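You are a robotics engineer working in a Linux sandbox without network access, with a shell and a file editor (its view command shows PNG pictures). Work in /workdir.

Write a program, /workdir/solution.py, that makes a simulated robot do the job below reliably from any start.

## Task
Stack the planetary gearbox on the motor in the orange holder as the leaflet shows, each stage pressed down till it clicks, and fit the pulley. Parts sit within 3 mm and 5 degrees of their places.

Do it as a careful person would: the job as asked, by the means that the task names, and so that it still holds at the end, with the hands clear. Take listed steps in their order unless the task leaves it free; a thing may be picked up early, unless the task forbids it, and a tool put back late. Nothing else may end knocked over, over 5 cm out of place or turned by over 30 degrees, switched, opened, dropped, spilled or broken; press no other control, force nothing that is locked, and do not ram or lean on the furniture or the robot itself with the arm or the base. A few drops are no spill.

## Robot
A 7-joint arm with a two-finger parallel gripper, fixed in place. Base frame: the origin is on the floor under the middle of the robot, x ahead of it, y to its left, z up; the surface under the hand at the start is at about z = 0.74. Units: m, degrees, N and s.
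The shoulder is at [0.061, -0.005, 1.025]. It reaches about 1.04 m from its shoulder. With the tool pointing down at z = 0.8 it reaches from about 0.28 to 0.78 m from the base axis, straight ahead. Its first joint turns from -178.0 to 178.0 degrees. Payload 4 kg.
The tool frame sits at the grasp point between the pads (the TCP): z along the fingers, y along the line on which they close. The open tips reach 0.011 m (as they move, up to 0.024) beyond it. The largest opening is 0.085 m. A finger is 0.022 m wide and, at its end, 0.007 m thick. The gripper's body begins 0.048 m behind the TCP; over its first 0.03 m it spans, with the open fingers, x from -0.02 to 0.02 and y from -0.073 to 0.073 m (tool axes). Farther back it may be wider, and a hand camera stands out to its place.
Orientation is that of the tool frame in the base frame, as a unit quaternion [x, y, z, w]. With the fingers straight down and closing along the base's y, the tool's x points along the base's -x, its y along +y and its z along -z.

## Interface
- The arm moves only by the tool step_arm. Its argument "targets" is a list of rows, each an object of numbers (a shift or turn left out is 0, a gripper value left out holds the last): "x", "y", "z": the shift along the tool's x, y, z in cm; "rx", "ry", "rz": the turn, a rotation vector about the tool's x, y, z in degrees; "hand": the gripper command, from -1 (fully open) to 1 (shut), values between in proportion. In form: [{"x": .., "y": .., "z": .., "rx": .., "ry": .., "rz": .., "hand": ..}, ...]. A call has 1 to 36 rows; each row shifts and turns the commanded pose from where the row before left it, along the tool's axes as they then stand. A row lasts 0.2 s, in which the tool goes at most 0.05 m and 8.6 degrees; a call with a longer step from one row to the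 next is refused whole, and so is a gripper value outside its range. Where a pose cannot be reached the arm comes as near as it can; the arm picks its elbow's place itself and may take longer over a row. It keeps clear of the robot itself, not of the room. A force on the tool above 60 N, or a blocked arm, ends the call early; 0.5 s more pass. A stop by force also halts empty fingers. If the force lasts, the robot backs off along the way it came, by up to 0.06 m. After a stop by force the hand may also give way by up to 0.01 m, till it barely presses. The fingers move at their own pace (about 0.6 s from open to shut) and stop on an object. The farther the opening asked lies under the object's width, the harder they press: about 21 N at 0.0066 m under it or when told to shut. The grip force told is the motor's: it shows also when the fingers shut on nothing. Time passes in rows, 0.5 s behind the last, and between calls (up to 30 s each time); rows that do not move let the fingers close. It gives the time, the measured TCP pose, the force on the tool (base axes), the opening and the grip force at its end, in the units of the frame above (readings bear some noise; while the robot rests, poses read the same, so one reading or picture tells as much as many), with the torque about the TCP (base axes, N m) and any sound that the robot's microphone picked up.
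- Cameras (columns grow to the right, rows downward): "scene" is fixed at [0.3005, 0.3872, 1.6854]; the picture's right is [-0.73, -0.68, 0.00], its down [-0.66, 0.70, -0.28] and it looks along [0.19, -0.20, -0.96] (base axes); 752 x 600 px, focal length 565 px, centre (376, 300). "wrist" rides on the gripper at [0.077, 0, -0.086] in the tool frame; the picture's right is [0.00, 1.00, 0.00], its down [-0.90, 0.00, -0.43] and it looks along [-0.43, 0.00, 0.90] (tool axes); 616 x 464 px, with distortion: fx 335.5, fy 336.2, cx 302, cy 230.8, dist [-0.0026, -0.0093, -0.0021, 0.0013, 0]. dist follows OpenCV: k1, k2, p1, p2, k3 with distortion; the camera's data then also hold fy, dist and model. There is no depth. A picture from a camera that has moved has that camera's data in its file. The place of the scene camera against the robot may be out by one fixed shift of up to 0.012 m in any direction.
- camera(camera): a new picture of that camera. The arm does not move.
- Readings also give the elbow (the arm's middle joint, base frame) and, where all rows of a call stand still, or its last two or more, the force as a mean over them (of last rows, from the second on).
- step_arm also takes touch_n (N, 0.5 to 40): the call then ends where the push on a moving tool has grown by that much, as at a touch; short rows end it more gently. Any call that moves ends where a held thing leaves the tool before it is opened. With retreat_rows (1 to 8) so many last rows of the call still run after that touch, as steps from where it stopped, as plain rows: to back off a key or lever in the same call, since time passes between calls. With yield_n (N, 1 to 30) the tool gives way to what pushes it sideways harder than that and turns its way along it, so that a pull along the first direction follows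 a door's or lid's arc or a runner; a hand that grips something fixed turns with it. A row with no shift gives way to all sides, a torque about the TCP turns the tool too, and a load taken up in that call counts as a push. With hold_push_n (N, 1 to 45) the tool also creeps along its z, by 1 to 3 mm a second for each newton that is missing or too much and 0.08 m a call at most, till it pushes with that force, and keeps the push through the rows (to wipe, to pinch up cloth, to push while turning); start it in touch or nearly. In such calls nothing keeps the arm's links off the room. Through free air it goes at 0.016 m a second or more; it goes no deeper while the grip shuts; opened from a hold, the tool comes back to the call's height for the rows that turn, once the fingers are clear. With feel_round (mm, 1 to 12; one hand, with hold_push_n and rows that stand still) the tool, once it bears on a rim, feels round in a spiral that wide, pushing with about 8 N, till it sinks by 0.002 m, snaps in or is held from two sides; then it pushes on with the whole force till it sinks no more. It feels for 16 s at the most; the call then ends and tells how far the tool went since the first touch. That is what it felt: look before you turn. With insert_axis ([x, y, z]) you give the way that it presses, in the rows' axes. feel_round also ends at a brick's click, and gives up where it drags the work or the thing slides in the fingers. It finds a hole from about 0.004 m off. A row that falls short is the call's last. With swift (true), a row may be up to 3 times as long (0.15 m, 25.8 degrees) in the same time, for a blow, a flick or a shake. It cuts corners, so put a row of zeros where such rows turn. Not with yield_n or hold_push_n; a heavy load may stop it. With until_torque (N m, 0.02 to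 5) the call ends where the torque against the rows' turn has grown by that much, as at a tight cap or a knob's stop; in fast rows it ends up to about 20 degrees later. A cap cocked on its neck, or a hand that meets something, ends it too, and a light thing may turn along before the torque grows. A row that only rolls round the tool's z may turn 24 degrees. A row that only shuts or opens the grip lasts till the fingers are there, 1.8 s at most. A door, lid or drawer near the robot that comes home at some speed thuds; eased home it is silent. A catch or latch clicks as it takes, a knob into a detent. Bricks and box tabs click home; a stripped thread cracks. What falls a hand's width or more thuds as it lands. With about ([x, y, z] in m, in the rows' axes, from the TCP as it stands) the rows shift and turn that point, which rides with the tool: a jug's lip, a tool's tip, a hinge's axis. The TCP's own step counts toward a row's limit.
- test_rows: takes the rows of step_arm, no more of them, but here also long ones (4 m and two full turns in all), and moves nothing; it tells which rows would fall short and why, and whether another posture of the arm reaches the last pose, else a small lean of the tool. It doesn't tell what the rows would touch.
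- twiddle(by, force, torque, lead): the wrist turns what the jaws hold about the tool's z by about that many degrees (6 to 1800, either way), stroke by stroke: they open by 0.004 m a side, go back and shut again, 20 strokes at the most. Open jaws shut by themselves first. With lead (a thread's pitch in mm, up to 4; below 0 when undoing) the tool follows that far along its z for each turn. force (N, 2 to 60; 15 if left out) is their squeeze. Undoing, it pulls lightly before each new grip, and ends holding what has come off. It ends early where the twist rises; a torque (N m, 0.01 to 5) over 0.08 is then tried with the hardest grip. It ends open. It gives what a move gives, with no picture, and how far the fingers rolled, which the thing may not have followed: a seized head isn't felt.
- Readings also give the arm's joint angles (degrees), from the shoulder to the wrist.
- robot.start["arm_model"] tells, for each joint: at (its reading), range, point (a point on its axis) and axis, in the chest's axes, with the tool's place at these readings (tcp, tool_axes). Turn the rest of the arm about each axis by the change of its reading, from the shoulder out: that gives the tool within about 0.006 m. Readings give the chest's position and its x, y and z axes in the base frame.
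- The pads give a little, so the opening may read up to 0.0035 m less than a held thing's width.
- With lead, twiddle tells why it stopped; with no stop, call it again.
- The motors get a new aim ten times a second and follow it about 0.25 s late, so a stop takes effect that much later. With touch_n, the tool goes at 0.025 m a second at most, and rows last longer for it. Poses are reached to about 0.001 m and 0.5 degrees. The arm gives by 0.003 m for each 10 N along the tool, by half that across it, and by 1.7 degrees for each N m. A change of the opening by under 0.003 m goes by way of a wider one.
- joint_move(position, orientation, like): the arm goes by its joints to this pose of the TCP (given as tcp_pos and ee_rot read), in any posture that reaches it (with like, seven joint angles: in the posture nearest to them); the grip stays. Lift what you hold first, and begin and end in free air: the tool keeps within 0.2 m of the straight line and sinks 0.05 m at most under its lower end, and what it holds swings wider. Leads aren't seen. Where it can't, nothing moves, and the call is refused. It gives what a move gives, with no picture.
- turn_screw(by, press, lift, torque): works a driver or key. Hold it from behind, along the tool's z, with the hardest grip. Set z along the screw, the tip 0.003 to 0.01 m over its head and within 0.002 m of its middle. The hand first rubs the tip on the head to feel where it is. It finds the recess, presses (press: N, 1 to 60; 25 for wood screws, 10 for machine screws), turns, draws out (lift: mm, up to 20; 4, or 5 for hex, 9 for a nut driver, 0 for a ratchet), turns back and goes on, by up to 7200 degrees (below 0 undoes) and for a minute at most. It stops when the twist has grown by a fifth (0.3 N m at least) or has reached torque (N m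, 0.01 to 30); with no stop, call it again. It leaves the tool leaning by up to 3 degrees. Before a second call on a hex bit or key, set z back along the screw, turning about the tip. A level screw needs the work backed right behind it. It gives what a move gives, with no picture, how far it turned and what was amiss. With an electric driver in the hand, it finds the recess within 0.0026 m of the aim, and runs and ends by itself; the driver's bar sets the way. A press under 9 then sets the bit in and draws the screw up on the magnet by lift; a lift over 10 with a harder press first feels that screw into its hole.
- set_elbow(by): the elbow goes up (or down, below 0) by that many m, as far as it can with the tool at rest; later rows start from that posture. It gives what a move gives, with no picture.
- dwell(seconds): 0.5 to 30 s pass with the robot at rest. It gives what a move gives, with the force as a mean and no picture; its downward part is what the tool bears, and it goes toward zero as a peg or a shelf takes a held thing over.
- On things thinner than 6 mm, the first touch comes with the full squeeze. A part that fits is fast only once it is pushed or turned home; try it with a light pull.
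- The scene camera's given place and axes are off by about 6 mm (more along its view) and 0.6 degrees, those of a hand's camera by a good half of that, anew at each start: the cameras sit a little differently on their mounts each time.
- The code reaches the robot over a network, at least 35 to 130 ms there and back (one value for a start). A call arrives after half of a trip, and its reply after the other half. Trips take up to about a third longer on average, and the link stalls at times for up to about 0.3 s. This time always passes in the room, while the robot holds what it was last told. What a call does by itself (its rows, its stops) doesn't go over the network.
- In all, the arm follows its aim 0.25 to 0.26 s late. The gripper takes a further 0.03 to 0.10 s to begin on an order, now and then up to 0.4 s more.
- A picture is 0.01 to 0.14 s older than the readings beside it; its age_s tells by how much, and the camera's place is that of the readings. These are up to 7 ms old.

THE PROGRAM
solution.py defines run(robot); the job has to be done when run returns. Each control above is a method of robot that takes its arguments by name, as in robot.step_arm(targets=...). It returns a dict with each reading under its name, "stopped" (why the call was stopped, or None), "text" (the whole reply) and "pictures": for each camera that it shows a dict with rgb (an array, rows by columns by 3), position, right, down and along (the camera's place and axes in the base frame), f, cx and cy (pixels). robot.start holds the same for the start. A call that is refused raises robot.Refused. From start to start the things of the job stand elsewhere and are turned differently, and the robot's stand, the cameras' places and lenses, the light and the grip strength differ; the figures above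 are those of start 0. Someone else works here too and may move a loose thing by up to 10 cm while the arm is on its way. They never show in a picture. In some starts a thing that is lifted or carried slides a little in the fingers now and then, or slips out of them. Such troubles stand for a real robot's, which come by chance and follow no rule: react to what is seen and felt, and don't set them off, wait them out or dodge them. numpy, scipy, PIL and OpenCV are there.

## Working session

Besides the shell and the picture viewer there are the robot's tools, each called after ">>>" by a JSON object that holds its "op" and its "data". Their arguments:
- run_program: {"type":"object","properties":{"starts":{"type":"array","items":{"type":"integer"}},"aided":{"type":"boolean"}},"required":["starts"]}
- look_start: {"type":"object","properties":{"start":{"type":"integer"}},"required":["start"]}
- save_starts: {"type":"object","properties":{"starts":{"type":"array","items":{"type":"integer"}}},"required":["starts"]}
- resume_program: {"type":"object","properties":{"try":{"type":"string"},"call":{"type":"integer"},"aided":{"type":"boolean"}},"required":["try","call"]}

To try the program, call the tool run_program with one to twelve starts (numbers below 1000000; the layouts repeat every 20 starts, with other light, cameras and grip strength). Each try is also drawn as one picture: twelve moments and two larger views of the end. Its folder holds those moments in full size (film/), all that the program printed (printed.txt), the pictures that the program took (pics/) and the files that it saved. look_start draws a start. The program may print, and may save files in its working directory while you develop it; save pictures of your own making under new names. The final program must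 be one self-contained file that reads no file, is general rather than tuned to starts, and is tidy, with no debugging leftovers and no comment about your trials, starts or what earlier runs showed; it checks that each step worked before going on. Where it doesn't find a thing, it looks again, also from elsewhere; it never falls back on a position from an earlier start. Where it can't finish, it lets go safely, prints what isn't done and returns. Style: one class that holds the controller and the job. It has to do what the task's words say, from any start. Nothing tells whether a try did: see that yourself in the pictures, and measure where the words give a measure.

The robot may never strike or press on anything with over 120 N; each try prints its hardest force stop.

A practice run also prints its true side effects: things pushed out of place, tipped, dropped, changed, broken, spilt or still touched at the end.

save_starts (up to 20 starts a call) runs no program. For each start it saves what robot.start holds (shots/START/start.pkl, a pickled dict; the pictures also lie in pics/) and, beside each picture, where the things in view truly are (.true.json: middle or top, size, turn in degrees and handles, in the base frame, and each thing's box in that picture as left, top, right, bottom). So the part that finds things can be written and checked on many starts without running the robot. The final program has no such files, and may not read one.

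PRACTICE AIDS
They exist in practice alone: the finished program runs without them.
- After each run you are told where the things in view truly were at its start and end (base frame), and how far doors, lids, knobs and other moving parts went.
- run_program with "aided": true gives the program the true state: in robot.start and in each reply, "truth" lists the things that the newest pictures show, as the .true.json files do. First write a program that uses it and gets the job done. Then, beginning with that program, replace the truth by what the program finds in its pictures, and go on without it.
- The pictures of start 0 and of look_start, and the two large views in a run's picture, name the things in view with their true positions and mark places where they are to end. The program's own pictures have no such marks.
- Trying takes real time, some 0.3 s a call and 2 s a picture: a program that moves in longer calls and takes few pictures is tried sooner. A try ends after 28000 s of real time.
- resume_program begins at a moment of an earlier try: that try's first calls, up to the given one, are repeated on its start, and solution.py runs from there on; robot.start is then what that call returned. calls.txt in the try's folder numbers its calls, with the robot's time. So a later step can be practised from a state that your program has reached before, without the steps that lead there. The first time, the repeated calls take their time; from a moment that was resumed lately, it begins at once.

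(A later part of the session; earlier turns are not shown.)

>>> {"op": "run_program", "data": {"starts": [0,1,12,13,14,16,17,18,19], "aided": true}}

```text
start 0: the program ran to its end; ended at 423 s after 249 calls; force stops 0; side effects: none; picture: runs/021_start0/film.png
truly, at the start (base frame, m): toothed pulley middle [0.502, 0.463, 0.749], turned -52.0 degrees; blue gear stage middle [0.518, 0.229, 0.753], turned -140.0 degrees; red gear stage middle [0.511, 0.054, 0.753], turned -124.0 degrees; output stage middle [0.592, -0.02, 0.764], turned -177.0 degrees
truly, at the end (base frame, m): toothed pulley middle [0.61, 0.26, 0.893], turned -150.0 degrees; blue gear stage middle [0.61, 0.26, 0.834], turned -91.0 degrees; red gear stage middle [0.61, 0.26, 0.854], turned -91.0 degrees; output stage middle [0.61, 0.26, 0.885], turned -91.0 degrees; arm motor middle [0.61, 0.26, 0.785], turned -91.0 degrees; planetary gearbox leaflet middle [0.791, 0.227, 0.873], turned -90.0 degrees; green gear stage middle [0.525, 0.385, 0.753], turned -98.0 degrees
misses 1 layouts 1 sounds ['thud', 'snap', 'snap', 'snap', 'thud, thud']
Trouble: dropped on purpose
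Trouble: dropped on purpose
Trouble: dropped on purpose
Trouble: dropped on purpose
The gearbox is stacked and the pulley is fitted.

start 1: the program ran to its end; ended at 909 s after 524 calls; force stops 0; side effects: none; picture: runs/021_start1/film.png
truly, at the start (base frame, m): toothed pulley middle [0.562, -0.127, 0.749], turned 158.0 degrees; blue gear stage middle [0.568, 0.013, 0.753], turned 24.0 degrees; red gear stage middle [0.281, -0.257, 0.753], turned -67.0 degrees; output stage middle [0.189, -0.371, 0.764], turned -122.0 degrees; arm motor middle [0.438, -0.212, 0.785], turned -135.0 degrees
truly, at the end (base frame, m): toothed pulley middle [0.438, -0.212, 0.893], turned -73.0 degrees; blue gear stage middle [0.438, -0.212, 0.834], turned 45.0 degrees; red gear stage middle [0.438, -0.212, 0.854], turned 45.0 degrees; output stage middle [0.438, -0.212, 0.885], turned -134.0 degrees; arm motor middle [0.438, -0.212, 0.785], turned -134.0 degrees; planetary gearbox leaflet middle [0.562, -0.337, 0.873], turned -136.0 degrees; green gear stage middle [0.467, -0.064, 0.753], turned -143.0 degrees
misses 10 layouts 4 sounds ['snap', 'snap', 'thud', 'snap', 'thud']
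Trouble: stopped in row 8: the held thing left the tool; the commanded pose is now the measured one
Trouble: stopped in row 8: the held thing left the tool; the commanded pose is now the measured one
Trouble: dropped on purpose
Trouble: stopped in row 8: the held thing left the tool; the commanded pose is now the measured one
Trouble: dropped on purpose
Trouble: stopped in row 8: the held thing left the tool; the commanded pose is now the measured one
Trouble: stopped in row 8: the held thing left the tool; the commanded pose is now the measured one
Trouble: dropped on purpose
Trouble: the output stage had to be moved out of a tight place
Trouble: stopped in row 9: the held thing left the tool; the commanded pose is now the measured one
Trouble: dropped on purpose
Trouble: the pulley had to be moved out of a tight place
The gearbox is stacked and the pulley is fitted.

start 12: the program ran to its end; ended at 1134 s after 525 calls; force stops 0; side effects: pg red was dropped, not set down; pg output was dropped, not set down; picture: runs/021_start12/film.png
truly, at the start (base frame, m): toothed pulley middle [0.497, -0.171, 0.749], turned 127.0 degrees; blue gear stage middle [0.486, -0.041, 0.753], turned 107.0 degrees; red gear stage middle [0.335, -0.19, 0.753], turned 19.0 degrees; output stage middle [0.285, -0.346, 0.764], turned 124.0 degrees; arm motor middle [0.403, -0.248, 0.785], turned -135.0 degrees; planetary gearbox leaflet middle [0.47, -0.46, 0.873], turned -136.0 degrees; green gear stage middle [0.431, -0.099, 0.753], turned -143.0 degrees
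truly, at the end (base frame, m): toothed pulley middle [0.349, -0.211, 0.749], turned 158.0 degrees; blue gear stage middle [0.403, -0.248, 0.834], turned -135.0 degrees; red gear stage middle [0.403, -0.248, 0.854], turned -135.0 degrees; output stage middle [0.403, -0.248, 0.885], turned 45.0 degrees; arm motor middle [0.403, -0.248, 0.785], turned -135.0 degrees; green gear stage middle [0.432, -0.098, 0.753], turned -142.0 degrees; planetary gearbox leaflet middle [0.47, -0.46, 0.873], turned -136.0 degrees
misses 5 layouts 16 sounds ['snap', 'snap', 'snap', 'thud']
Trouble: dropped on purpose
Trouble: dropped on purpose
Trouble: dropped on purpose
Trouble: dropped on purpose
Trouble: the hand cannot get at the pulley
Trouble: the hand cannot get at the pulley
Trouble: the hand cannot get at the pulley
Trouble: the hand cannot get at the pulley
Trouble: the hand cannot get at the pulley
Trouble: the hand cannot get at the pulley
Trouble: the hand cannot get at the pulley
Trouble: the hand cannot get at the pulley
Trouble: the hand cannot get at the pulley
Not fitted: pulley

start 13: the program ran to its end; ended at 219 s after 97 calls; force stops 0; side effects: none; picture: runs/021_start13/film.png
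truly, at the start (base frame, m): toothed pulley middle [0.658, -0.094, 0.749], turned -68.0 degrees; blue gear stage middle [0.422, -0.413, 0.753], turned 22.0 degrees; red gear stage middle [0.307, -0.433, 0.753], turned -180.0 degrees; output stage middle [0.405, -0.244, 0.764], turned -135.0 degrees; arm motor middle [0.509, -0.283, 0.785], turned -135.0 degrees
truly, at the end (base frame, m): toothed pulley middle [0.658, -0.094, 0.749], turned -68.0 degrees; blue gear stage middle [0.422, -0.413, 0.753], turned 22.0 degrees; red gear stage middle [0.307, -0.433, 0.753], turned -180.0 degrees; output stage middle [0.405, -0.244, 0.764], turned -135.0 degrees; arm motor middle [0.509, -0.283, 0.785], turned -135.0 degrees; planetary gearbox leaflet middle [0.63, -0.427, 0.873], turned -135.0 degrees; green gear stage middle [0.537, -0.134, 0.753], turned -143.0 degrees; cordless driver middle [0.757, -0.634, 0.768], turned 45.0 degrees
misses 0 layouts 0 sounds []
Trouble: the blue stage is not where it was
Trouble: the blue stage is not where it was
Trouble: the blue stage is not where it was
Trouble: the blue stage is not where it was
Trouble: the blue stage is not where it was
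Trouble: the blue stage is not where it was
Trouble: the blue stage is not where it was
Trouble: the blue stage is not where it was
Trouble: the blue stage is not where it was
Trouble: the blue stage is not where it was
Not fitted: blue stage, red stage, output stage, pulley

start 14: the program ran to its end; ended at 853 s after 424 calls; force stops 0; side effects: pg output was dropped, not set down; pg red was dropped, not set down; picture: runs/021_start14/film.png
truly, at the start (base frame, m): toothed pulley middle [0.498, 0.297, 0.749], turned -52.0 degrees; blue gear stage middle [0.562, 0.517, 0.753], turned -119.0 degrees; red gear stage middle [0.523, 0.196, 0.753], turned 67.0 degrees; output stage middle [0.601, 0.042, 0.764], turned 78.0 degrees; arm motor middle [0.61, 0.26, 0.785], turned -90.0 degrees; green gear stage middle [0.525, 0.385, 0.753], turned -98.0 degrees
truly, at the end (base frame, m): toothed pulley middle [0.61, 0.26, 0.893], turned 89.0 degrees; blue gear stage middle [0.61, 0.26, 0.834], turned -91.0 degrees; red gear stage middle [0.61, 0.26, 0.854], turned -91.0 degrees; output stage middle [0.61, 0.26, 0.885], turned 89.0 degrees; arm motor middle [0.61, 0.26, 0.785], turned -91.0 degrees; planetary gearbox leaflet middle [0.8, 0.321, 0.873], turned -92.0 degrees; green gear stage middle [0.525, 0.385, 0.753], turned -98.0 degrees
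truly, parts that move: wood screw turns from 0 (shut) to 3240 (open) degrees: 0 at the start, 0 to 0 on the way, 0 at the end; cordless driver trigger slides from 0 (shut) to 7 (open) mm: -0 at the start, -0 to -0 on the way, -0 at the end
misses 3 layouts 5 sounds ['snap', 'snap', 'thud', 'snap', 'thud']
Trouble: the blue stage is not where it was
Trouble: the blue stage does not sit in the fingers as it should
Trouble: dropped on purpose
Trouble: dropped on purpose
Trouble: dropped on purpose
Trouble: the output stage had to be moved out of a tight place
Trouble: dropped on purpose
The gearbox is stacked and the pulley is fitted.

start 16: the program ran to its end; ended at 701 s after 226 calls; force stops 0; side effects: none; picture: runs/021_start16/film.png
truly, at the start (base frame, m): toothed pulley middle [0.29, 0.592, 0.749], turned 81.0 degrees; blue gear stage middle [0.307, 0.455, 0.753], turned -147.0 degrees; red gear stage middle [0.504, 0.366, 0.753], turned -152.0 degrees; output stage middle [0.636, 0.379, 0.764], turned -157.0 degrees; green gear stage middle [0.365, 0.375, 0.753], turned -8.0 degrees; arm motor middle [0.49, 0.46, 0.785], turned 0.0 degrees
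truly, at the end (base frame, m): toothed pulley middle [0.29, 0.592, 0.749], turned 81.0 degrees; blue gear stage middle [0.483, 0.369, 0.776], turned -161.0 degrees; red gear stage middle [0.504, 0.366, 0.753], turned -152.0 degrees; output stage middle [0.636, 0.379, 0.764], turned -157.0 degrees; arm motor middle [0.49, 0.46, 0.785], turned 0.0 degrees
misses 0 layouts 0 sounds []
Trouble: dropped on purpose
Trouble: the blue stage is not where it was
Trouble: the blue stage was not found
Trouble: the blue stage was not found
Trouble: the blue stage was not found
Trouble: the blue stage was not found
Trouble: the blue stage was not found
Trouble: the blue stage was not found
Trouble: the blue stage was not found
Trouble: the blue stage was not found
Not fitted: blue stage, red stage, output stage, pulley

start 17: the program ran to its end; ended at 740 s after 388 calls; force stops 0; side effects: none; picture: runs/021_start17/film.png
truly, at the start (base frame, m): toothed pulley middle [0.439, 0.424, 0.749], turned -152.0 degrees; blue gear stage middle [0.513, 0.343, 0.753], turned -120.0 degrees; red gear stage middle [0.654, 0.119, 0.753], turned -2.0 degrees; output stage middle [0.524, 0.192, 0.764], turned 8.0 degrees; green gear stage middle [0.453, 0.29, 0.753], turned -53.0 degrees; arm motor middle [0.601, 0.262, 0.785], turned -45.0 degrees; planetary gearbox leaflet middle [0.741, 0.374, 0.873], turned -48.0 degrees
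truly, at the end (base frame, m): toothed pulley middle [0.602, 0.262, 0.893], turned 73.0 degrees; blue gear stage middle [0.602, 0.262, 0.833], turned -45.0 degrees; red gear stage middle [0.602, 0.262, 0.854], turned 135.0 degrees; output stage middle [0.602, 0.262, 0.885], turned -45.0 degrees; arm motor middle [0.601, 0.262, 0.785], turned -45.0 degrees; planetary gearbox leaflet middle [0.741, 0.374, 0.873], turned -48.0 degrees; green gear stage middle [0.451, 0.289, 0.753], turned -50.0 degrees
misses 2 layouts 4 sounds ['snap', 'thud', 'snap', 'snap, pop']
Trouble: dropped on purpose
Trouble: the fingers missed the blue stage
Trouble: dropped on purpose
Trouble: dropped on purpose
Trouble: dropped on purpose
Not sure: a latch was heard to let go.
The gearbox is stacked and the pulley is fitted.

start 18: the program ran to its end; ended at 770 s after 381 calls; force stops 0; side effects: pg red was dropped, not set down; pg output was dropped, not set down; picture: runs/021_start18/film.png
truly, at the start (base frame, m): toothed pulley middle [0.551, -0.353, 0.749], turned -80.0 degrees; blue gear stage middle [0.322, -0.342, 0.753], turned -42.0 degrees; red gear stage middle [0.211, -0.483, 0.753], turned -168.0 degrees; output stage middle [0.195, -0.394, 0.764], turned 48.0 degrees; arm motor middle [0.31, -0.46, 0.785], turned -180.0 degrees
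truly, at the end (base frame, m): toothed pulley middle [0.31, -0.46, 0.893], turned 121.0 degrees; blue gear stage middle [0.31, -0.46, 0.834], turned 0.0 degrees; red gear stage middle [0.31, -0.46, 0.854], turned 0.0 degrees; output stage middle [0.31, -0.46, 0.885], turned 0.0 degrees; arm motor middle [0.31, -0.46, 0.785], turned 180.0 degrees; planetary gearbox leaflet middle [0.328, -0.648, 0.873], turned -180.0 degrees; green gear stage middle [0.435, -0.375, 0.753], turned 172.0 degrees
misses 2 layouts 5 sounds ['snap', 'thud', 'snap', 'snap', 'thud']
Trouble: dropped on purpose
Trouble: the red stage had to be moved out of a tight place
Trouble: dropped on purpose
Trouble: the red stage had to be moved out of a tight place
Trouble: dropped on purpose
Trouble: dropped on purpose
The gearbox is stacked and the pulley is fitted.

start 19: the program ran to its end; ended at 1584 s after 609 calls; force stops 0; side effects: pg red was dropped, not set down; pg output was dropped, not set down; picture: runs/021_start19/film.png
truly, at the start (base frame, m): toothed pulley middle [0.239, -0.432, 0.749], turned 102.0 degrees; blue gear stage middle [0.489, -0.431, 0.753], turned 150.0 degrees; red gear stage middle [0.117, -0.515, 0.753], turned -138.0 degrees; output stage middle [0.149, -0.389, 0.764], turned -45.0 degrees; green gear stage middle [0.385, -0.425, 0.753], turned 172.0 degrees
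truly, at the end (base frame, m): toothed pulley middle [0.282, -0.502, 0.903], turned -55.0 degrees; blue gear stage middle [0.26, -0.51, 0.834], turned -180.0 degrees; red gear stage middle [0.26, -0.51, 0.854], turned 0.0 degrees; output stage middle [0.26, -0.51, 0.885], turned 0.0 degrees
misses 6 layouts 4 sounds ['snap', 'snap', 'thud', 'snap']
Trouble: dropped on purpose
Trouble: dropped on purpose
Trouble: dropped on purpose
Trouble: dropped on purpose
Trouble: the pulley was not found
Trouble: the pulley was not found
Trouble: the pulley was not found
Trouble: the pulley was not found
Trouble: the pulley was not found
Trouble: the pulley was not found
Trouble: the pulley was not found
Trouble: the pulley was not found
Trouble: the pulley was not found
Not fitted: pulley
```

```bash
cd /workdir && wc -l src/*.py && cat src/vis.py
```

```text
   27 src/dev.py
    4 src/end.py
   39 src/exp1.py
   13 src/exp2.py
   21 src/exp3.py
   47 src/exp4.py
   24 src/exp5.py
   12 src/exp6.py
   15 src/exp7.py
   16 src/exp_base.py
  676 src/job.py
    1 src/state.py
   59 src/trace.py
  447 src/vis.py
 1401 total
import itertools

import cv2
import numpy as np
from numpy.linalg import inv, norm
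from scipy.spatial.transform import Rotation

# Units are metres, degrees and newtons; twists hold radians. Poses are 4x4 matrices.

# ------------------------------------------------------------------ geometry


def pose(position, yaw=0.0):
    """Pose of an upright frame."""
    c, s = np.cos(np.radians(yaw)), np.sin(np.radians(yaw))
    return np.array([[c, -s, 0, position[0]], [s, c, 0, position[1]], [0, 0, 1, position[2]], [0, 0, 0, 1.0]])


def nudge(twist):
    """Pose made of a shift and a rotation vector."""
    T = np.eye(4)
    T[:3, :3] = Rotation.from_rotvec(twist[3:]).as_matrix()
    T[:3, 3] = twist[:3]
    return T


def twist_of(T):
    return np.r_[T[:3, 3], Rotation.from_matrix(T[:3, :3]).as_rotvec()]


def above(T, height):
    return pose([0, 0, height]) @ T


def apply(T, points):
    return np.asarray(points) @ T[:3, :3].T + T[:3, 3]


def yaw_of(T):
    return np.degrees(np.arctan2(T[1, 0], T[0, 0]))


def wrap(angle, period=360.0):
    return (angle + period / 2) % period - period / 2


def spread(limit, step):
    return np.arange(-round(limit / step), round(limit / step) + 1) * step


# -------------------------------------------------------------------- models
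# A part's frame sits in the middle of its top face. An edge is a row of point (3),
# normal (3, pointing off the face) and, where a side wall hangs below it, how much lower
# its rounding makes it look from that side.


def circle_edges(radius, z=0.0, outward=1, wall=0, count=40):
    a = np.linspace(0, 2 * np.pi, count, endpoint=False)
    n = np.c_[np.cos(a), np.sin(a), 0 * a]
    return np.c_[n * radius + [0, 0, z], n * outward, np.full(count, wall)]


def polygon_edges(sides, apothem, half_length, z=0.0, outward=1, wall=0, count=15):
    t = np.linspace(-half_length, half_length, count)
    side = np.c_[t, 0 * t + apothem, 0 * t + z]
    turns = [pose([0, 0, 0], 360.0 * k / sides) for k in range(sides)]
    return np.vstack([np.c_[apply(T, side), np.tile(T[:3, 1] * outward, (count, 1)), np.full(count, wall)]
                      for T in turns])


def plate_edges(half=0.0249, corner=0.006, wall=0.0006):
    arcs = circle_edges(corner, wall=wall, count=16)[np.arange(16) % 4 > 0]
    arcs[:, :2] += np.sign(arcs[:, :2]) * (half - corner)
    return np.vstack([polygon_edges(4, half, half - corner, wall=wall), arcs])


LEAFLET_HALF, LEAFLET_LENGTH = 0.21, 0.297
LEAFLET_SLOPE = np.array([0, 0.45, 0.893])


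def leaflet_edges():
    """The leaflet's frame sits in the middle of its lower edge, with y to the back."""
    across, up = np.array([1.0, 0, 0]), LEAFLET_SLOPE
    rows = [[*(t * across), *-up, 0] for t in spread(0.2, 0.02)]
    rows += [[*(s * LEAFLET_HALF * across + t * up), *(s * across), 0]
             for s in (-1, 1) for t in np.linspace(0.02, 0.28, 8)]
    return np.array(rows)


def whiteness(r, g, b):
    return np.minimum(np.minimum(r, g), b)


def stage_model(signal):
    edges = np.vstack([plate_edges(), circle_edges(0.0203, 0.0002, outward=-1), circle_edges(0.0186, 0.0002)])
    return dict(edges=edges, posts=PINS, signal=signal, rings=[(0, 0.024, 1), (0.036, 0.042, -1)],
                height=0.020, width=0.050, period=90, sure=0.65)


# posts: x, y, radius and height of what stands on the face; signal: what sets the face off
# from its surroundings; rings: a round pattern of that signal (from radius, to radius, weight).
PIN_OFFSET, PIN, SHAFT = 0.0177, 0.007, 0.028
PINS = [(PIN_OFFSET, PIN_OFFSET, 0.0028, PIN), (-PIN_OFFSET, -PIN_OFFSET, 0.0028, PIN), (0, 0, 0.007, PIN)]
MODELS = {
    "motor": dict(edges=plate_edges(), posts=PINS, signal=whiteness, rings=[(0.009, 0.023, 1), (0.036, 0.042, -1)],
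                  height=0.080, width=0.050, period=90, sure=0.55),
    "blue stage": stage_model(lambda r, g, b: b - (r + g) / 2),
    "red stage": stage_model(lambda r, g, b: r - g - np.abs(g - b)),
    "green stage": stage_model(lambda r, g, b: g - (r + b) / 2),
    "output stage": dict(edges=np.vstack([plate_edges(), circle_edges(0.0114, 0.0029, outward=-1)]),
                         posts=[(0, 0, 0.0078, SHAFT)], signal=whiteness,
                         rings=[(0, 0.011, -0.4), (0.015, 0.024, 1), (0.036, 0.042, -0.6)],
                         height=0.020, width=0.050, period=90, sure=0.65),
    "pulley": dict(edges=np.vstack([circle_edges(0.021, wall=0.0002, count=60),
                                    polygon_edges(6, 0.0063, 0.0028, outward=-1, count=7)]),
                   posts=[], signal=lambda r, g, b: np.minimum(r, g),
                   rings=[(0, 0.005, -0.5), (0.009, 0.019, 1), (0.024, 0.030, -0.5)],
                   height=0.018, width=0.042, period=60, sure=0.75),
}
LEAFLET = dict(edges=leaflet_edges(), signal=whiteness)
PULLEY_ON_SHAFT = dict(MODELS["pulley"], edges=circle_edges(0.021, wall=0.0002, count=60))

# A part that has tumbled is known by its solid. patches: the pieces of its surface that have its tint
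# (rows of point and normal, the normal as long as the area in square millimetres); dull: 1 where the
# tint shows only on patches that face up; hull: points on which it can lie; rests: how it can be turned then.


def face_patches(outline, z, facing, cell=0.005):
    x, y = (axis.ravel() for axis in np.meshgrid(*[np.arange(-0.025 + cell / 2, 0.025, cell)] * 2))
    rows = np.c_[x, y, 0 * x + z, 0 * x, 0 * x, 0 * x + facing * (1000 * cell) ** 2]
    return rows[(((rows[:, None, :2] - outline[:, :2]) * outline[:, 3:5]).sum(2) < 0).all(1)]


def wall_patches(outline, top, bottom):
    """The outline's points are 5 mm apart."""
    count = int(np.ceil((top - bottom) / 0.0051))
    height = (top - bottom) / count
    return np.vstack([np.c_[outline[:, :3] + [0, 0, bottom + (k + 0.5) * height], outline[:, 3:6] * 5000 * height]
                      for k in range(count)])


def purity(signal):
    return lambda r, g, b: 100 * np.maximum(signal(r, g, b), 0) / (np.maximum(np.maximum(r, g), b) + 10)


def paleness(r, g, b):
    grey = whiteness(r, g, b) - 2 * np.maximum(np.abs(r - g) + np.abs(g - b) - 25, 0)
    return 130 * np.log(np.clip(grey / np.nanmedian(g), 0.8, 2.5))


def brass_or_steel(r, g, b):
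    return np.maximum(purity(lambda r, g, b: 2 * (g - b - np.abs(r - g)))(r, g, b), paleness(r, g, b))


def solid(name, outline, tint, patches, rests, dull=0):
    height = MODELS[name]["height"]
    crown = [circle_edges(0.8 * radius, z, count=6)[:, :3] + [x, y, 0] for x, y, radius, z in MODELS[name]["posts"]]
    rims = [outline[:, :3] * scale - [0, 0, z] for scale, z in ((1, 0), (1, height), (0.5, height))]
    return dict(signal=tint, rings=[(0, 0.03, 6), (0.036, 0.042, -6)], patches=np.vstack(patches), dull=dull,
                hull=np.vstack(rims + crown), middle=pose([0, 0, -height / 2]), rests=[(0, 0, 0), (90, 0, 0), *rests])


SQUARE, ROUND = polygon_edges(4, 0.025, 0.0225, count=10), circle_edges(0.021, count=26)
BORE = circle_edges(0.0064, count=8)
SOLIDS = {name: solid(name, SQUARE, purity(MODELS[name]["signal"]),
                      [face_patches(SQUARE, 0, 1), wall_patches(SQUARE, 0, -0.01), face_patches(BORE, -0.016, -1)],
                      [(119, 119, 0)]) for name in ("blue stage", "red stage")}
SOLIDS["output stage"] = solid("output stage", SQUARE, paleness,
                               [face_patches(SQUARE, 0, 1), face_patches(SQUARE, -0.02, -1),
                                wall_patches(SQUARE, 0, -0.02), wall_patches(BORE, SHAFT, 0.008)], [(126, 0, 0)], dull=1)
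SOLIDS["pulley"] = solid("pulley", ROUND, brass_or_steel,
                         [face_patches(ROUND, 0, 1), face_patches(ROUND, -0.018, -1), wall_patches(ROUND, 0, -0.018)],
                         [], dull=0.5)

# -------------------------------------------------------------------- vision
# mount is the correction of the camera's given pose, in the camera's own frame.


def make_view(picture, rows=None):
    """A picture with its colour cast taken out, cut to its upper rows, and its camera's data."""
    rgb = picture["rgb"].astype(np.float32)
    pixels = rgb[::4, ::4].reshape(-1, 3) + 1
    cast = np.median(pixels / pixels.mean(1, keepdims=True), axis=0)
    T = pose(picture["position"])
    T[:3, :3] = Rotation.from_matrix(np.c_[picture["right"], picture["down"], picture["along"]]).as_matrix()
    return dict(rgb=cv2.GaussianBlur(rgb / cast, (0, 0), 0.6)[:rows], T=T,
                f=np.array([picture["f"], picture.get("fy", picture["f"])]),
                c=np.array([picture["cx"], picture["cy"]]), dist=np.array(picture.get("dist", np.zeros(5))))


def project(view, points):
    """Pixels of points given in the camera's frame."""
    depth = np.maximum(points[..., 2], 1e-3)
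    x, y = np.clip(points[..., 0] / depth, -1.5, 1.5), np.clip(points[..., 1] / depth, -1.5, 1.5)
    k1, k2, p1, p2, k3 = view["dist"]
    r = x * x + y * y
    g = 1 + r * (k1 + r * (k2 + r * k3))
    xy = np.stack([x * g + 2 * p1 * x * y + p2 * (r + 2 * x * x), y * g + p1 * (r + 2 * y * y) + 2 * p2 * x * y], -1)
    return xy * view["f"] + view["c"]


def sample(image, pixels):
    """Image values at pixels (of any shape); NaN outside the picture."""
    flat = pixels.reshape(-1, 2).astype(np.float32)
    grid = np.pad(flat, ((0, 512 - len(flat) % 512), (0, 0))).reshape(-1, 512, 2)
    values = cv2.remap(image, grid, None, cv2.INTER_LINEAR, borderValue=(np.nan,) * 4)
    return values.reshape(-1, *image.shape[2:])[:len(flat)].reshape(pixels.shape[:-1] + image.shape[2:])


def signal_of(view, model):
    return model["signal"](*cv2.split(view["rgb"]))


def contrast(views, model, poses, mount, gap):
    """For each pose, how much the face's signal falls across the model's edges."""
    edges, poses = model["edges"], np.asarray(poses)
    probes = np.vstack([edges[:, :3] - gap * edges[:, 3:6], edges[:, :3] + gap * edges[:, 3:6]])
    score = np.zeros(len(poses))
    for view in views:
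        signal = signal_of(view, model)
        for first in range(0, len(poses), 2000):
            C = inv(view["T"] @ mount) @ poses[first:first + 2000]
            values = sample(signal, project(view, probes @ C[:, :3, :3].transpose(0, 2, 1) + C[:, None, :3, 3]))
            fall = np.nan_to_num(values[:, :len(edges)] - values[:, len(edges):])
            score[first:first + 2000] += np.tanh(fall / 60).mean(1)
    return score / len(views)


def search(views, model, poses, mount, gap=0.001):
    return poses[int(np.argmax(contrast(views, model, poses, mount, gap)))]


def shifted(T, xs, ys, yaws):
    return [T @ pose([x, y, 0], yaw) for x, y, yaw in itertools.product(xs, ys, yaws)]


def blobs(views, model, centre, radius, mount, count=4):
    """The places round centre, at its height, that look most like the model's round pattern."""
    cell = 0.0015
    axis = spread(radius + 0.042, cell)
    grid = np.stack([*np.meshgrid(axis, axis), np.zeros((len(axis),) * 2)], -1) + centre
    plans = [sample(signal_of(view, model), project(view, apply(inv(view["T"] @ mount), grid))) for view in views]
    seen = np.isfinite(plans).sum(0) > len(views) / 2
    plan = np.nansum(plans, axis=0) / np.maximum(np.isfinite(plans).sum(0), 1)
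    if not seen.any():
        return []
    r = np.hypot(*np.meshgrid(spread(0.042, cell), spread(0.042, cell)))
    masks = [((r >= low) & (r <= high), weight) for low, high, weight in model["rings"]]
    kernel = sum(weight * mask / mask.sum() for mask, weight in masks)
    response = cv2.filter2D(np.where(seen, plan, np.median(plan[seen])), -1, kernel)
    response[~seen | (norm(grid - centre, axis=2) > radius)] = 0
    peaks = np.argwhere((response == cv2.dilate(response, np.ones((21, 21)))) & (response > 12))
    return [grid[i, j] for i, j in sorted(peaks, key=lambda p: -response[p[0], p[1]])[:count]]


def visible_edges(model, in_camera):
    """The model's edges that are neither behind a post nor blurred into their own side wall."""
    edges = model["edges"]
    ray = inv(in_camera)[:3, 3] - edges[:, :3]
    facing = (ray * edges[:, 3:6]).sum(1) / norm(ray, axis=1)
    keep = (edges[:, 6] == 0) | (facing < 0.01) | (facing > 0.14)
    for x, y, radius, height in model["posts"]:
        run = ray[:, :2] * ((height - edges[:, 2]) / ray[:, 2])[:, None]
        to_post = np.array([x, y]) - edges[:, :2]
        along = np.clip((to_post * run).sum(1) / ((run * run).sum(1) + 1e-12), 0, 1)
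        keep &= norm(to_post - along[:, None] * run, axis=1) > radius
    edges = edges - np.outer(edges[:, 6] * (facing > 0.14), [0, 0, 1, 0, 0, 0, 0])
    return edges[keep]


def face_colour(view, model, in_camera):
    edges = model["edges"]
    colours = sample(view["rgb"], project(view, apply(in_camera, edges[:, :3] - 0.002 * edges[:, 3:6])))
    colours = colours[np.isfinite(colours[:, 0])]
    return np.median(colours, axis=0) if len(colours) else np.zeros(3, np.float32)


def measure_edges(view, model, in_camera, reach):
    """Seeks each edge within reach pixels. For those found it gives the model point, the
    pixels that it crosses per metre along the camera's axes, and its offset in pixels;
    last comes the share of the edges that lie where the model has them."""
    edges = visible_edges(model, in_camera)
    points = apply(in_camera, edges[:, :3])
    normals = edges[:, 3:6] @ in_camera[:3, :3].T
    pixels = project(view, points)
    tangent = project(view, points + 1e-4 * np.cross(in_camera[:3, 2], normals)) - pixels
    across = np.c_[tangent[:, 1], -tangent[:, 0]] / (norm(tangent, axis=1)[:, None] + 1e-12)
    across *= np.sign(((project(view, points + 1e-4 * normals) - pixels) * across).sum(1))[:, None]
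    steps = spread(reach + 1, 0.25)
    profile = sample(view["rgb"], pixels[:, None] + steps[:, None] * across[:, None])
    unlike = np.nan_to_num(norm(profile - face_colour(view, model, in_camera), axis=2))
    rise, steps = unlike[:, 6:] - unlike[:, :-6], steps[3:-3]
    best = (rise * np.exp(-0.5 * (steps / reach) ** 2)).argmax(1)
    strength = rise[np.arange(len(best)), best]
    peak = np.clip(rise - 0.6 * strength[:, None], 0, None) * (np.abs(steps - steps[best][:, None]) < 1.6)
    offset = (peak * steps).sum(1) / (peak.sum(1) + 1e-9)
    found = (strength > 12) & (np.abs(steps[best]) < reach) & np.isfinite(profile).all((1, 2))
    scaled = across * view["f"]
    slopes = np.c_[scaled, -(scaled * points[:, :2]).sum(1) / points[:, 2]] / points[:, 2:]
    return edges[found, :3], slopes[found], offset[found], np.mean(found & (np.abs(offset) < 1.0))


UPRIGHT = np.array([0.1, 0.1, 0.1, 1e-6, 1e-6, 1])
ON_TABLE = np.array([0.1, 0.1, 3e-4, 1e-6, 1e-6, 1])
FREE = np.array([0.1, 0.1, 0.1, 1, 1, 1])
FIXED = np.full(6, 1e-7)


def fit(views, models, poses, mount, freedom, mount_freedom=FIXED, reaches=(4, 3, 2, 2, 2)):
    """Fits the poses of parts, and the camera's mount, to the edges in the views. A freedom is
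    the spread of a twist. Each part also has a swell: the pixels by which blur and glare widen
    its face. Gives the poses, the mount and, by part and view, the share of edges in place."""
    start = [*poses, mount]
    now = list(start)
    prior = np.concatenate([np.r_[0.3 / freedom, 1.0]] * len(poses) + [0.3 / mount_freedom]) ** 2
    for reach in reaches:
        J, error, shares = [], [], np.zeros((len(poses), len(views)))
        for (i, model), (k, view) in itertools.product(enumerate(models), enumerate(views)):
            in_camera = inv(view["T"] @ now[-1]) @ now[i]
            points, slopes, offsets, shares[i, k] = measure_edges(view, model, in_camera, reach)
            if len(views) == 1 or shares[i, k] > 0.5 or (reach > 2 and len(points) > 0.4 * len(model["edges"])):
                local = slopes @ in_camera[:3, :3]
                rows = np.zeros((len(points), len(prior)))
                rows[:, 7 * i:7 * i + 7] = np.c_[local, np.cross(points, local), np.ones(len(points))]
                rows[:, -6:] = -np.c_[slopes, np.cross(apply(in_camera, points), slopes)]
                J.append(rows)
                error.append(-offsets)
        if not J:
            break
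        J, error, step = np.vstack(J), np.concatenate(error), np.zeros(len(prior))
        moved = np.concatenate([np.r_[twist_of(inv(a) @ b), 0] for a, b in zip(start, now)])[:-1]
        for _ in range(6):
            weighted = J.T * 0.2 / (1 + ((error + J @ step) / (0.25 * reach)) ** 2)
            step = -np.linalg.solve(weighted @ J + np.diag(prior), weighted @ error + prior * moved)
        now = [T @ nudge(step[7 * i:7 * i + 6]) for i, T in enumerate(now)]
    return now[:-1], now[-1], shares


def gradients(view, T, mount, radius):
    """The brightness gradients, as complex numbers, on a disc round the pose T."""
    x, y = np.meshgrid(spread(radius, 0.0002), spread(radius, 0.0002))
    patch = sample(view["rgb"], project(view, apply(inv(view["T"] @ mount) @ T, np.dstack([x, y, 0 * x]))))
    along_y, along_x = np.gradient(patch.mean(2))
    return np.nan_to_num(along_x + 1j * along_y)[np.hypot(x, y) < radius]


def keyed(views, name, T, mount):
    """Of a square part's two quarter turns, the one that its pins or its hex shaft show,
    and how clearly they show it, from 0 to 1."""
    if name == "pulley":
        return T, 1.0
    if name == "output stage":
        found = np.concatenate([gradients(view, T @ pose([0, 0, SHAFT]), mount, 0.006) for view in views])
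        votes = -np.cos(6 * np.angle(found))
    else:
        discs = [(gradients(view, T @ pose([x * PIN_OFFSET, y * PIN_OFFSET, 0.004]), mount, 0.003), x * y)
                 for view, x, y in itertools.product(views, (-1, 1), (-1, 1))]
        found = np.concatenate([disc for disc, _ in discs])
        votes = np.concatenate([np.full(len(disc), vote) for disc, vote in discs])
    verdict = np.average(votes, weights=np.abs(found) ** 2 + 1e-9)
    return (T if verdict > 0 else T @ pose([0, 0, 0], 90)), abs(verdict)


def detect(view, name, centre, radius, mount, freedom=ON_TABLE):
    """The likely poses of the named part round centre, each with its score, best first."""
    model, found = MODELS[name], []
    for place in blobs([view], model, np.asarray(centre, float), radius, mount):
        near = spread(0.0045, 0.0015)
        T = search([view], model, shifted(pose(place), near, near, np.arange(0, model["period"], 6)), mount)
        (T,), _, shares = fit([view], [model], [T], mount, freedom, reaches=(3, 2, 2))
        score = min(shares[0, 0], 2.5 * contrast([view], model, [T], mount, 0.001)[0])
        found.append((score, T))
    return sorted(found, key=lambda item: -item[0])


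def overlap(views, body, poses, centre, mount):
    """For each pose, how well the solid covers just what has its tint round centre, from 0 to 1."""
    points, normals = np.split(body["patches"], 2, axis=1)
    lit = np.clip(3 * poses[:, 2, :3] @ normals.T / norm(normals, axis=1), 1 - body["dull"], 1)
    x, y = np.meshgrid(spread(0.05, 0.001), spread(0.05, 0.001))
    disc = np.dstack([x, y, 0 * x])[np.hypot(x, y) < 0.05]
    common, total = np.zeros(len(poses)), 1e-9
    for view in views:
        to_camera, tint = inv(view["T"] @ mount), signal_of(view, body)
        middle = apply(to_camera, centre)
        window = project(view, middle + disc)
        around = sample(tint, window)
        if np.isfinite(around).mean() > 0.6:
            mask = np.clip((tint - float(np.nanpercentile(around, 30))) / 25 - 1, 0, 1)
            C = (to_camera @ poses).transpose(0, 2, 1)
            seen = points @ C[:, :3, :3] + C[:, 3:, :3]
            areas = np.maximum(-(normals @ C[:, :3, :3] * seen).sum(2), 0) * middle[2] ** 2 / seen[..., 2] ** 3 * lit
            common += (areas * np.nan_to_num(sample(mask, project(view, seen)))).sum(1)
            total += areas.sum(1) + np.nansum(sample(mask, window))
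    return 2 * common / total


def fit_solid(views, name, foot, mount):
    """The score and the pose of the named part that lies in any way near the point foot."""
    body, found = SOLIDS[name], []
    for turn in body["rests"]:
        rest = nudge(np.radians([0, 0, 0, *turn])) @ inv(body["middle"])
        rest, place = above(rest, -apply(rest, body["hull"])[:, 2].min()), pose(foot)
        for near, yaws in ((spread(0.016, 0.004), range(0, 360, 15)), (spread(0.003, 0.001), spread(10, 2))):
            places = np.array(shifted(place, near, near, yaws))
            scores = overlap(views, body, places @ rest, foot + [0, 0, 0.018], mount)
            place = places[scores.argmax()]
        found.append((scores.max(), place @ rest))
    DEBUG[:]=found
    return max(found, key=lambda item: item[0])


DEBUG=[]
def orange_places(view, height):
    """Where things of the holder's colour and size stand at that height, likeliest first."""
    hue, saturation, value = cv2.split(cv2.cvtColor(view["rgb"] / 255, cv2.COLOR_RGB2HSV))
    mask = ((hue > 12) & (hue < 32) & (saturation > 0.6) & (value > 0.3)).astype(np.uint8)
    count, labels, stats, centres = cv2.connectedComponentsWithStats(cv2.morphologyEx(mask, cv2.MORPH_OPEN, None))
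    found = []
    for k in range(1, count):
        ray = view["T"][:3, :3] @ np.r_[(centres[k] - view["c"]) / view["f"], 1]
        depth = (height - view["T"][2, 3]) / min(ray[2], -1e-6)
        area, place = stats[k, cv2.CC_STAT_AREA] * (depth / view["f"][0]) ** 2, view["T"][:3, 3] + depth * ray
        if 2e-4 < area < 0.01 and 0.2 < norm(place[:2]) < 0.9:
            found.append((min(area, 0.002) * (saturation * value)[labels == k].mean() ** 2, place))
    return [place for _, place in sorted(found, key=lambda item: -item[0])]


def find_leaflet(views, foot):
    """The pose of the leaflet that stands somewhere behind foot, and its score."""
    outward = np.degrees(np.arctan2(foot[1], foot[0]))
    poses = [T for yaw in outward - 90 + spread(88, 4)
             for T in shifted(pose(foot, yaw), spread(0.3, 0.025), np.arange(0.04, 0.3, 0.012), [0])]
    T = search(views, LEAFLET, poses, np.eye(4), 0.015)
    T = search(views, LEAFLET, shifted(T, spread(0.024, 0.004), spread(0.012, 0.003), spread(4, 1)), np.eye(4), 0.006)
    return T, contrast(views, LEAFLET, [T], np.eye(4), 0.012)[0]


def without_leaflet(view, leaflet, mount):
    """The view with the leaflet's drawings blanked out."""
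    corners = np.array([[x, 0, 0] + t * LEAFLET_SLOPE for x in spread(0.22, 0.055) for t in (0, 0.1, 0.2, 0.31)])
    corners = apply(inv(view["T"] @ mount) @ leaflet, corners)
    pixels = project(view, corners[corners[:, 2] > 0.02]).astype(np.int32)
    rgb = view["rgb"].copy()
    if len(pixels) > 2:
        cv2.fillConvexPoly(rgb, cv2.convexHull(pixels), (np.nan,) * 3)
    return dict(view, rgb=rgb)
```

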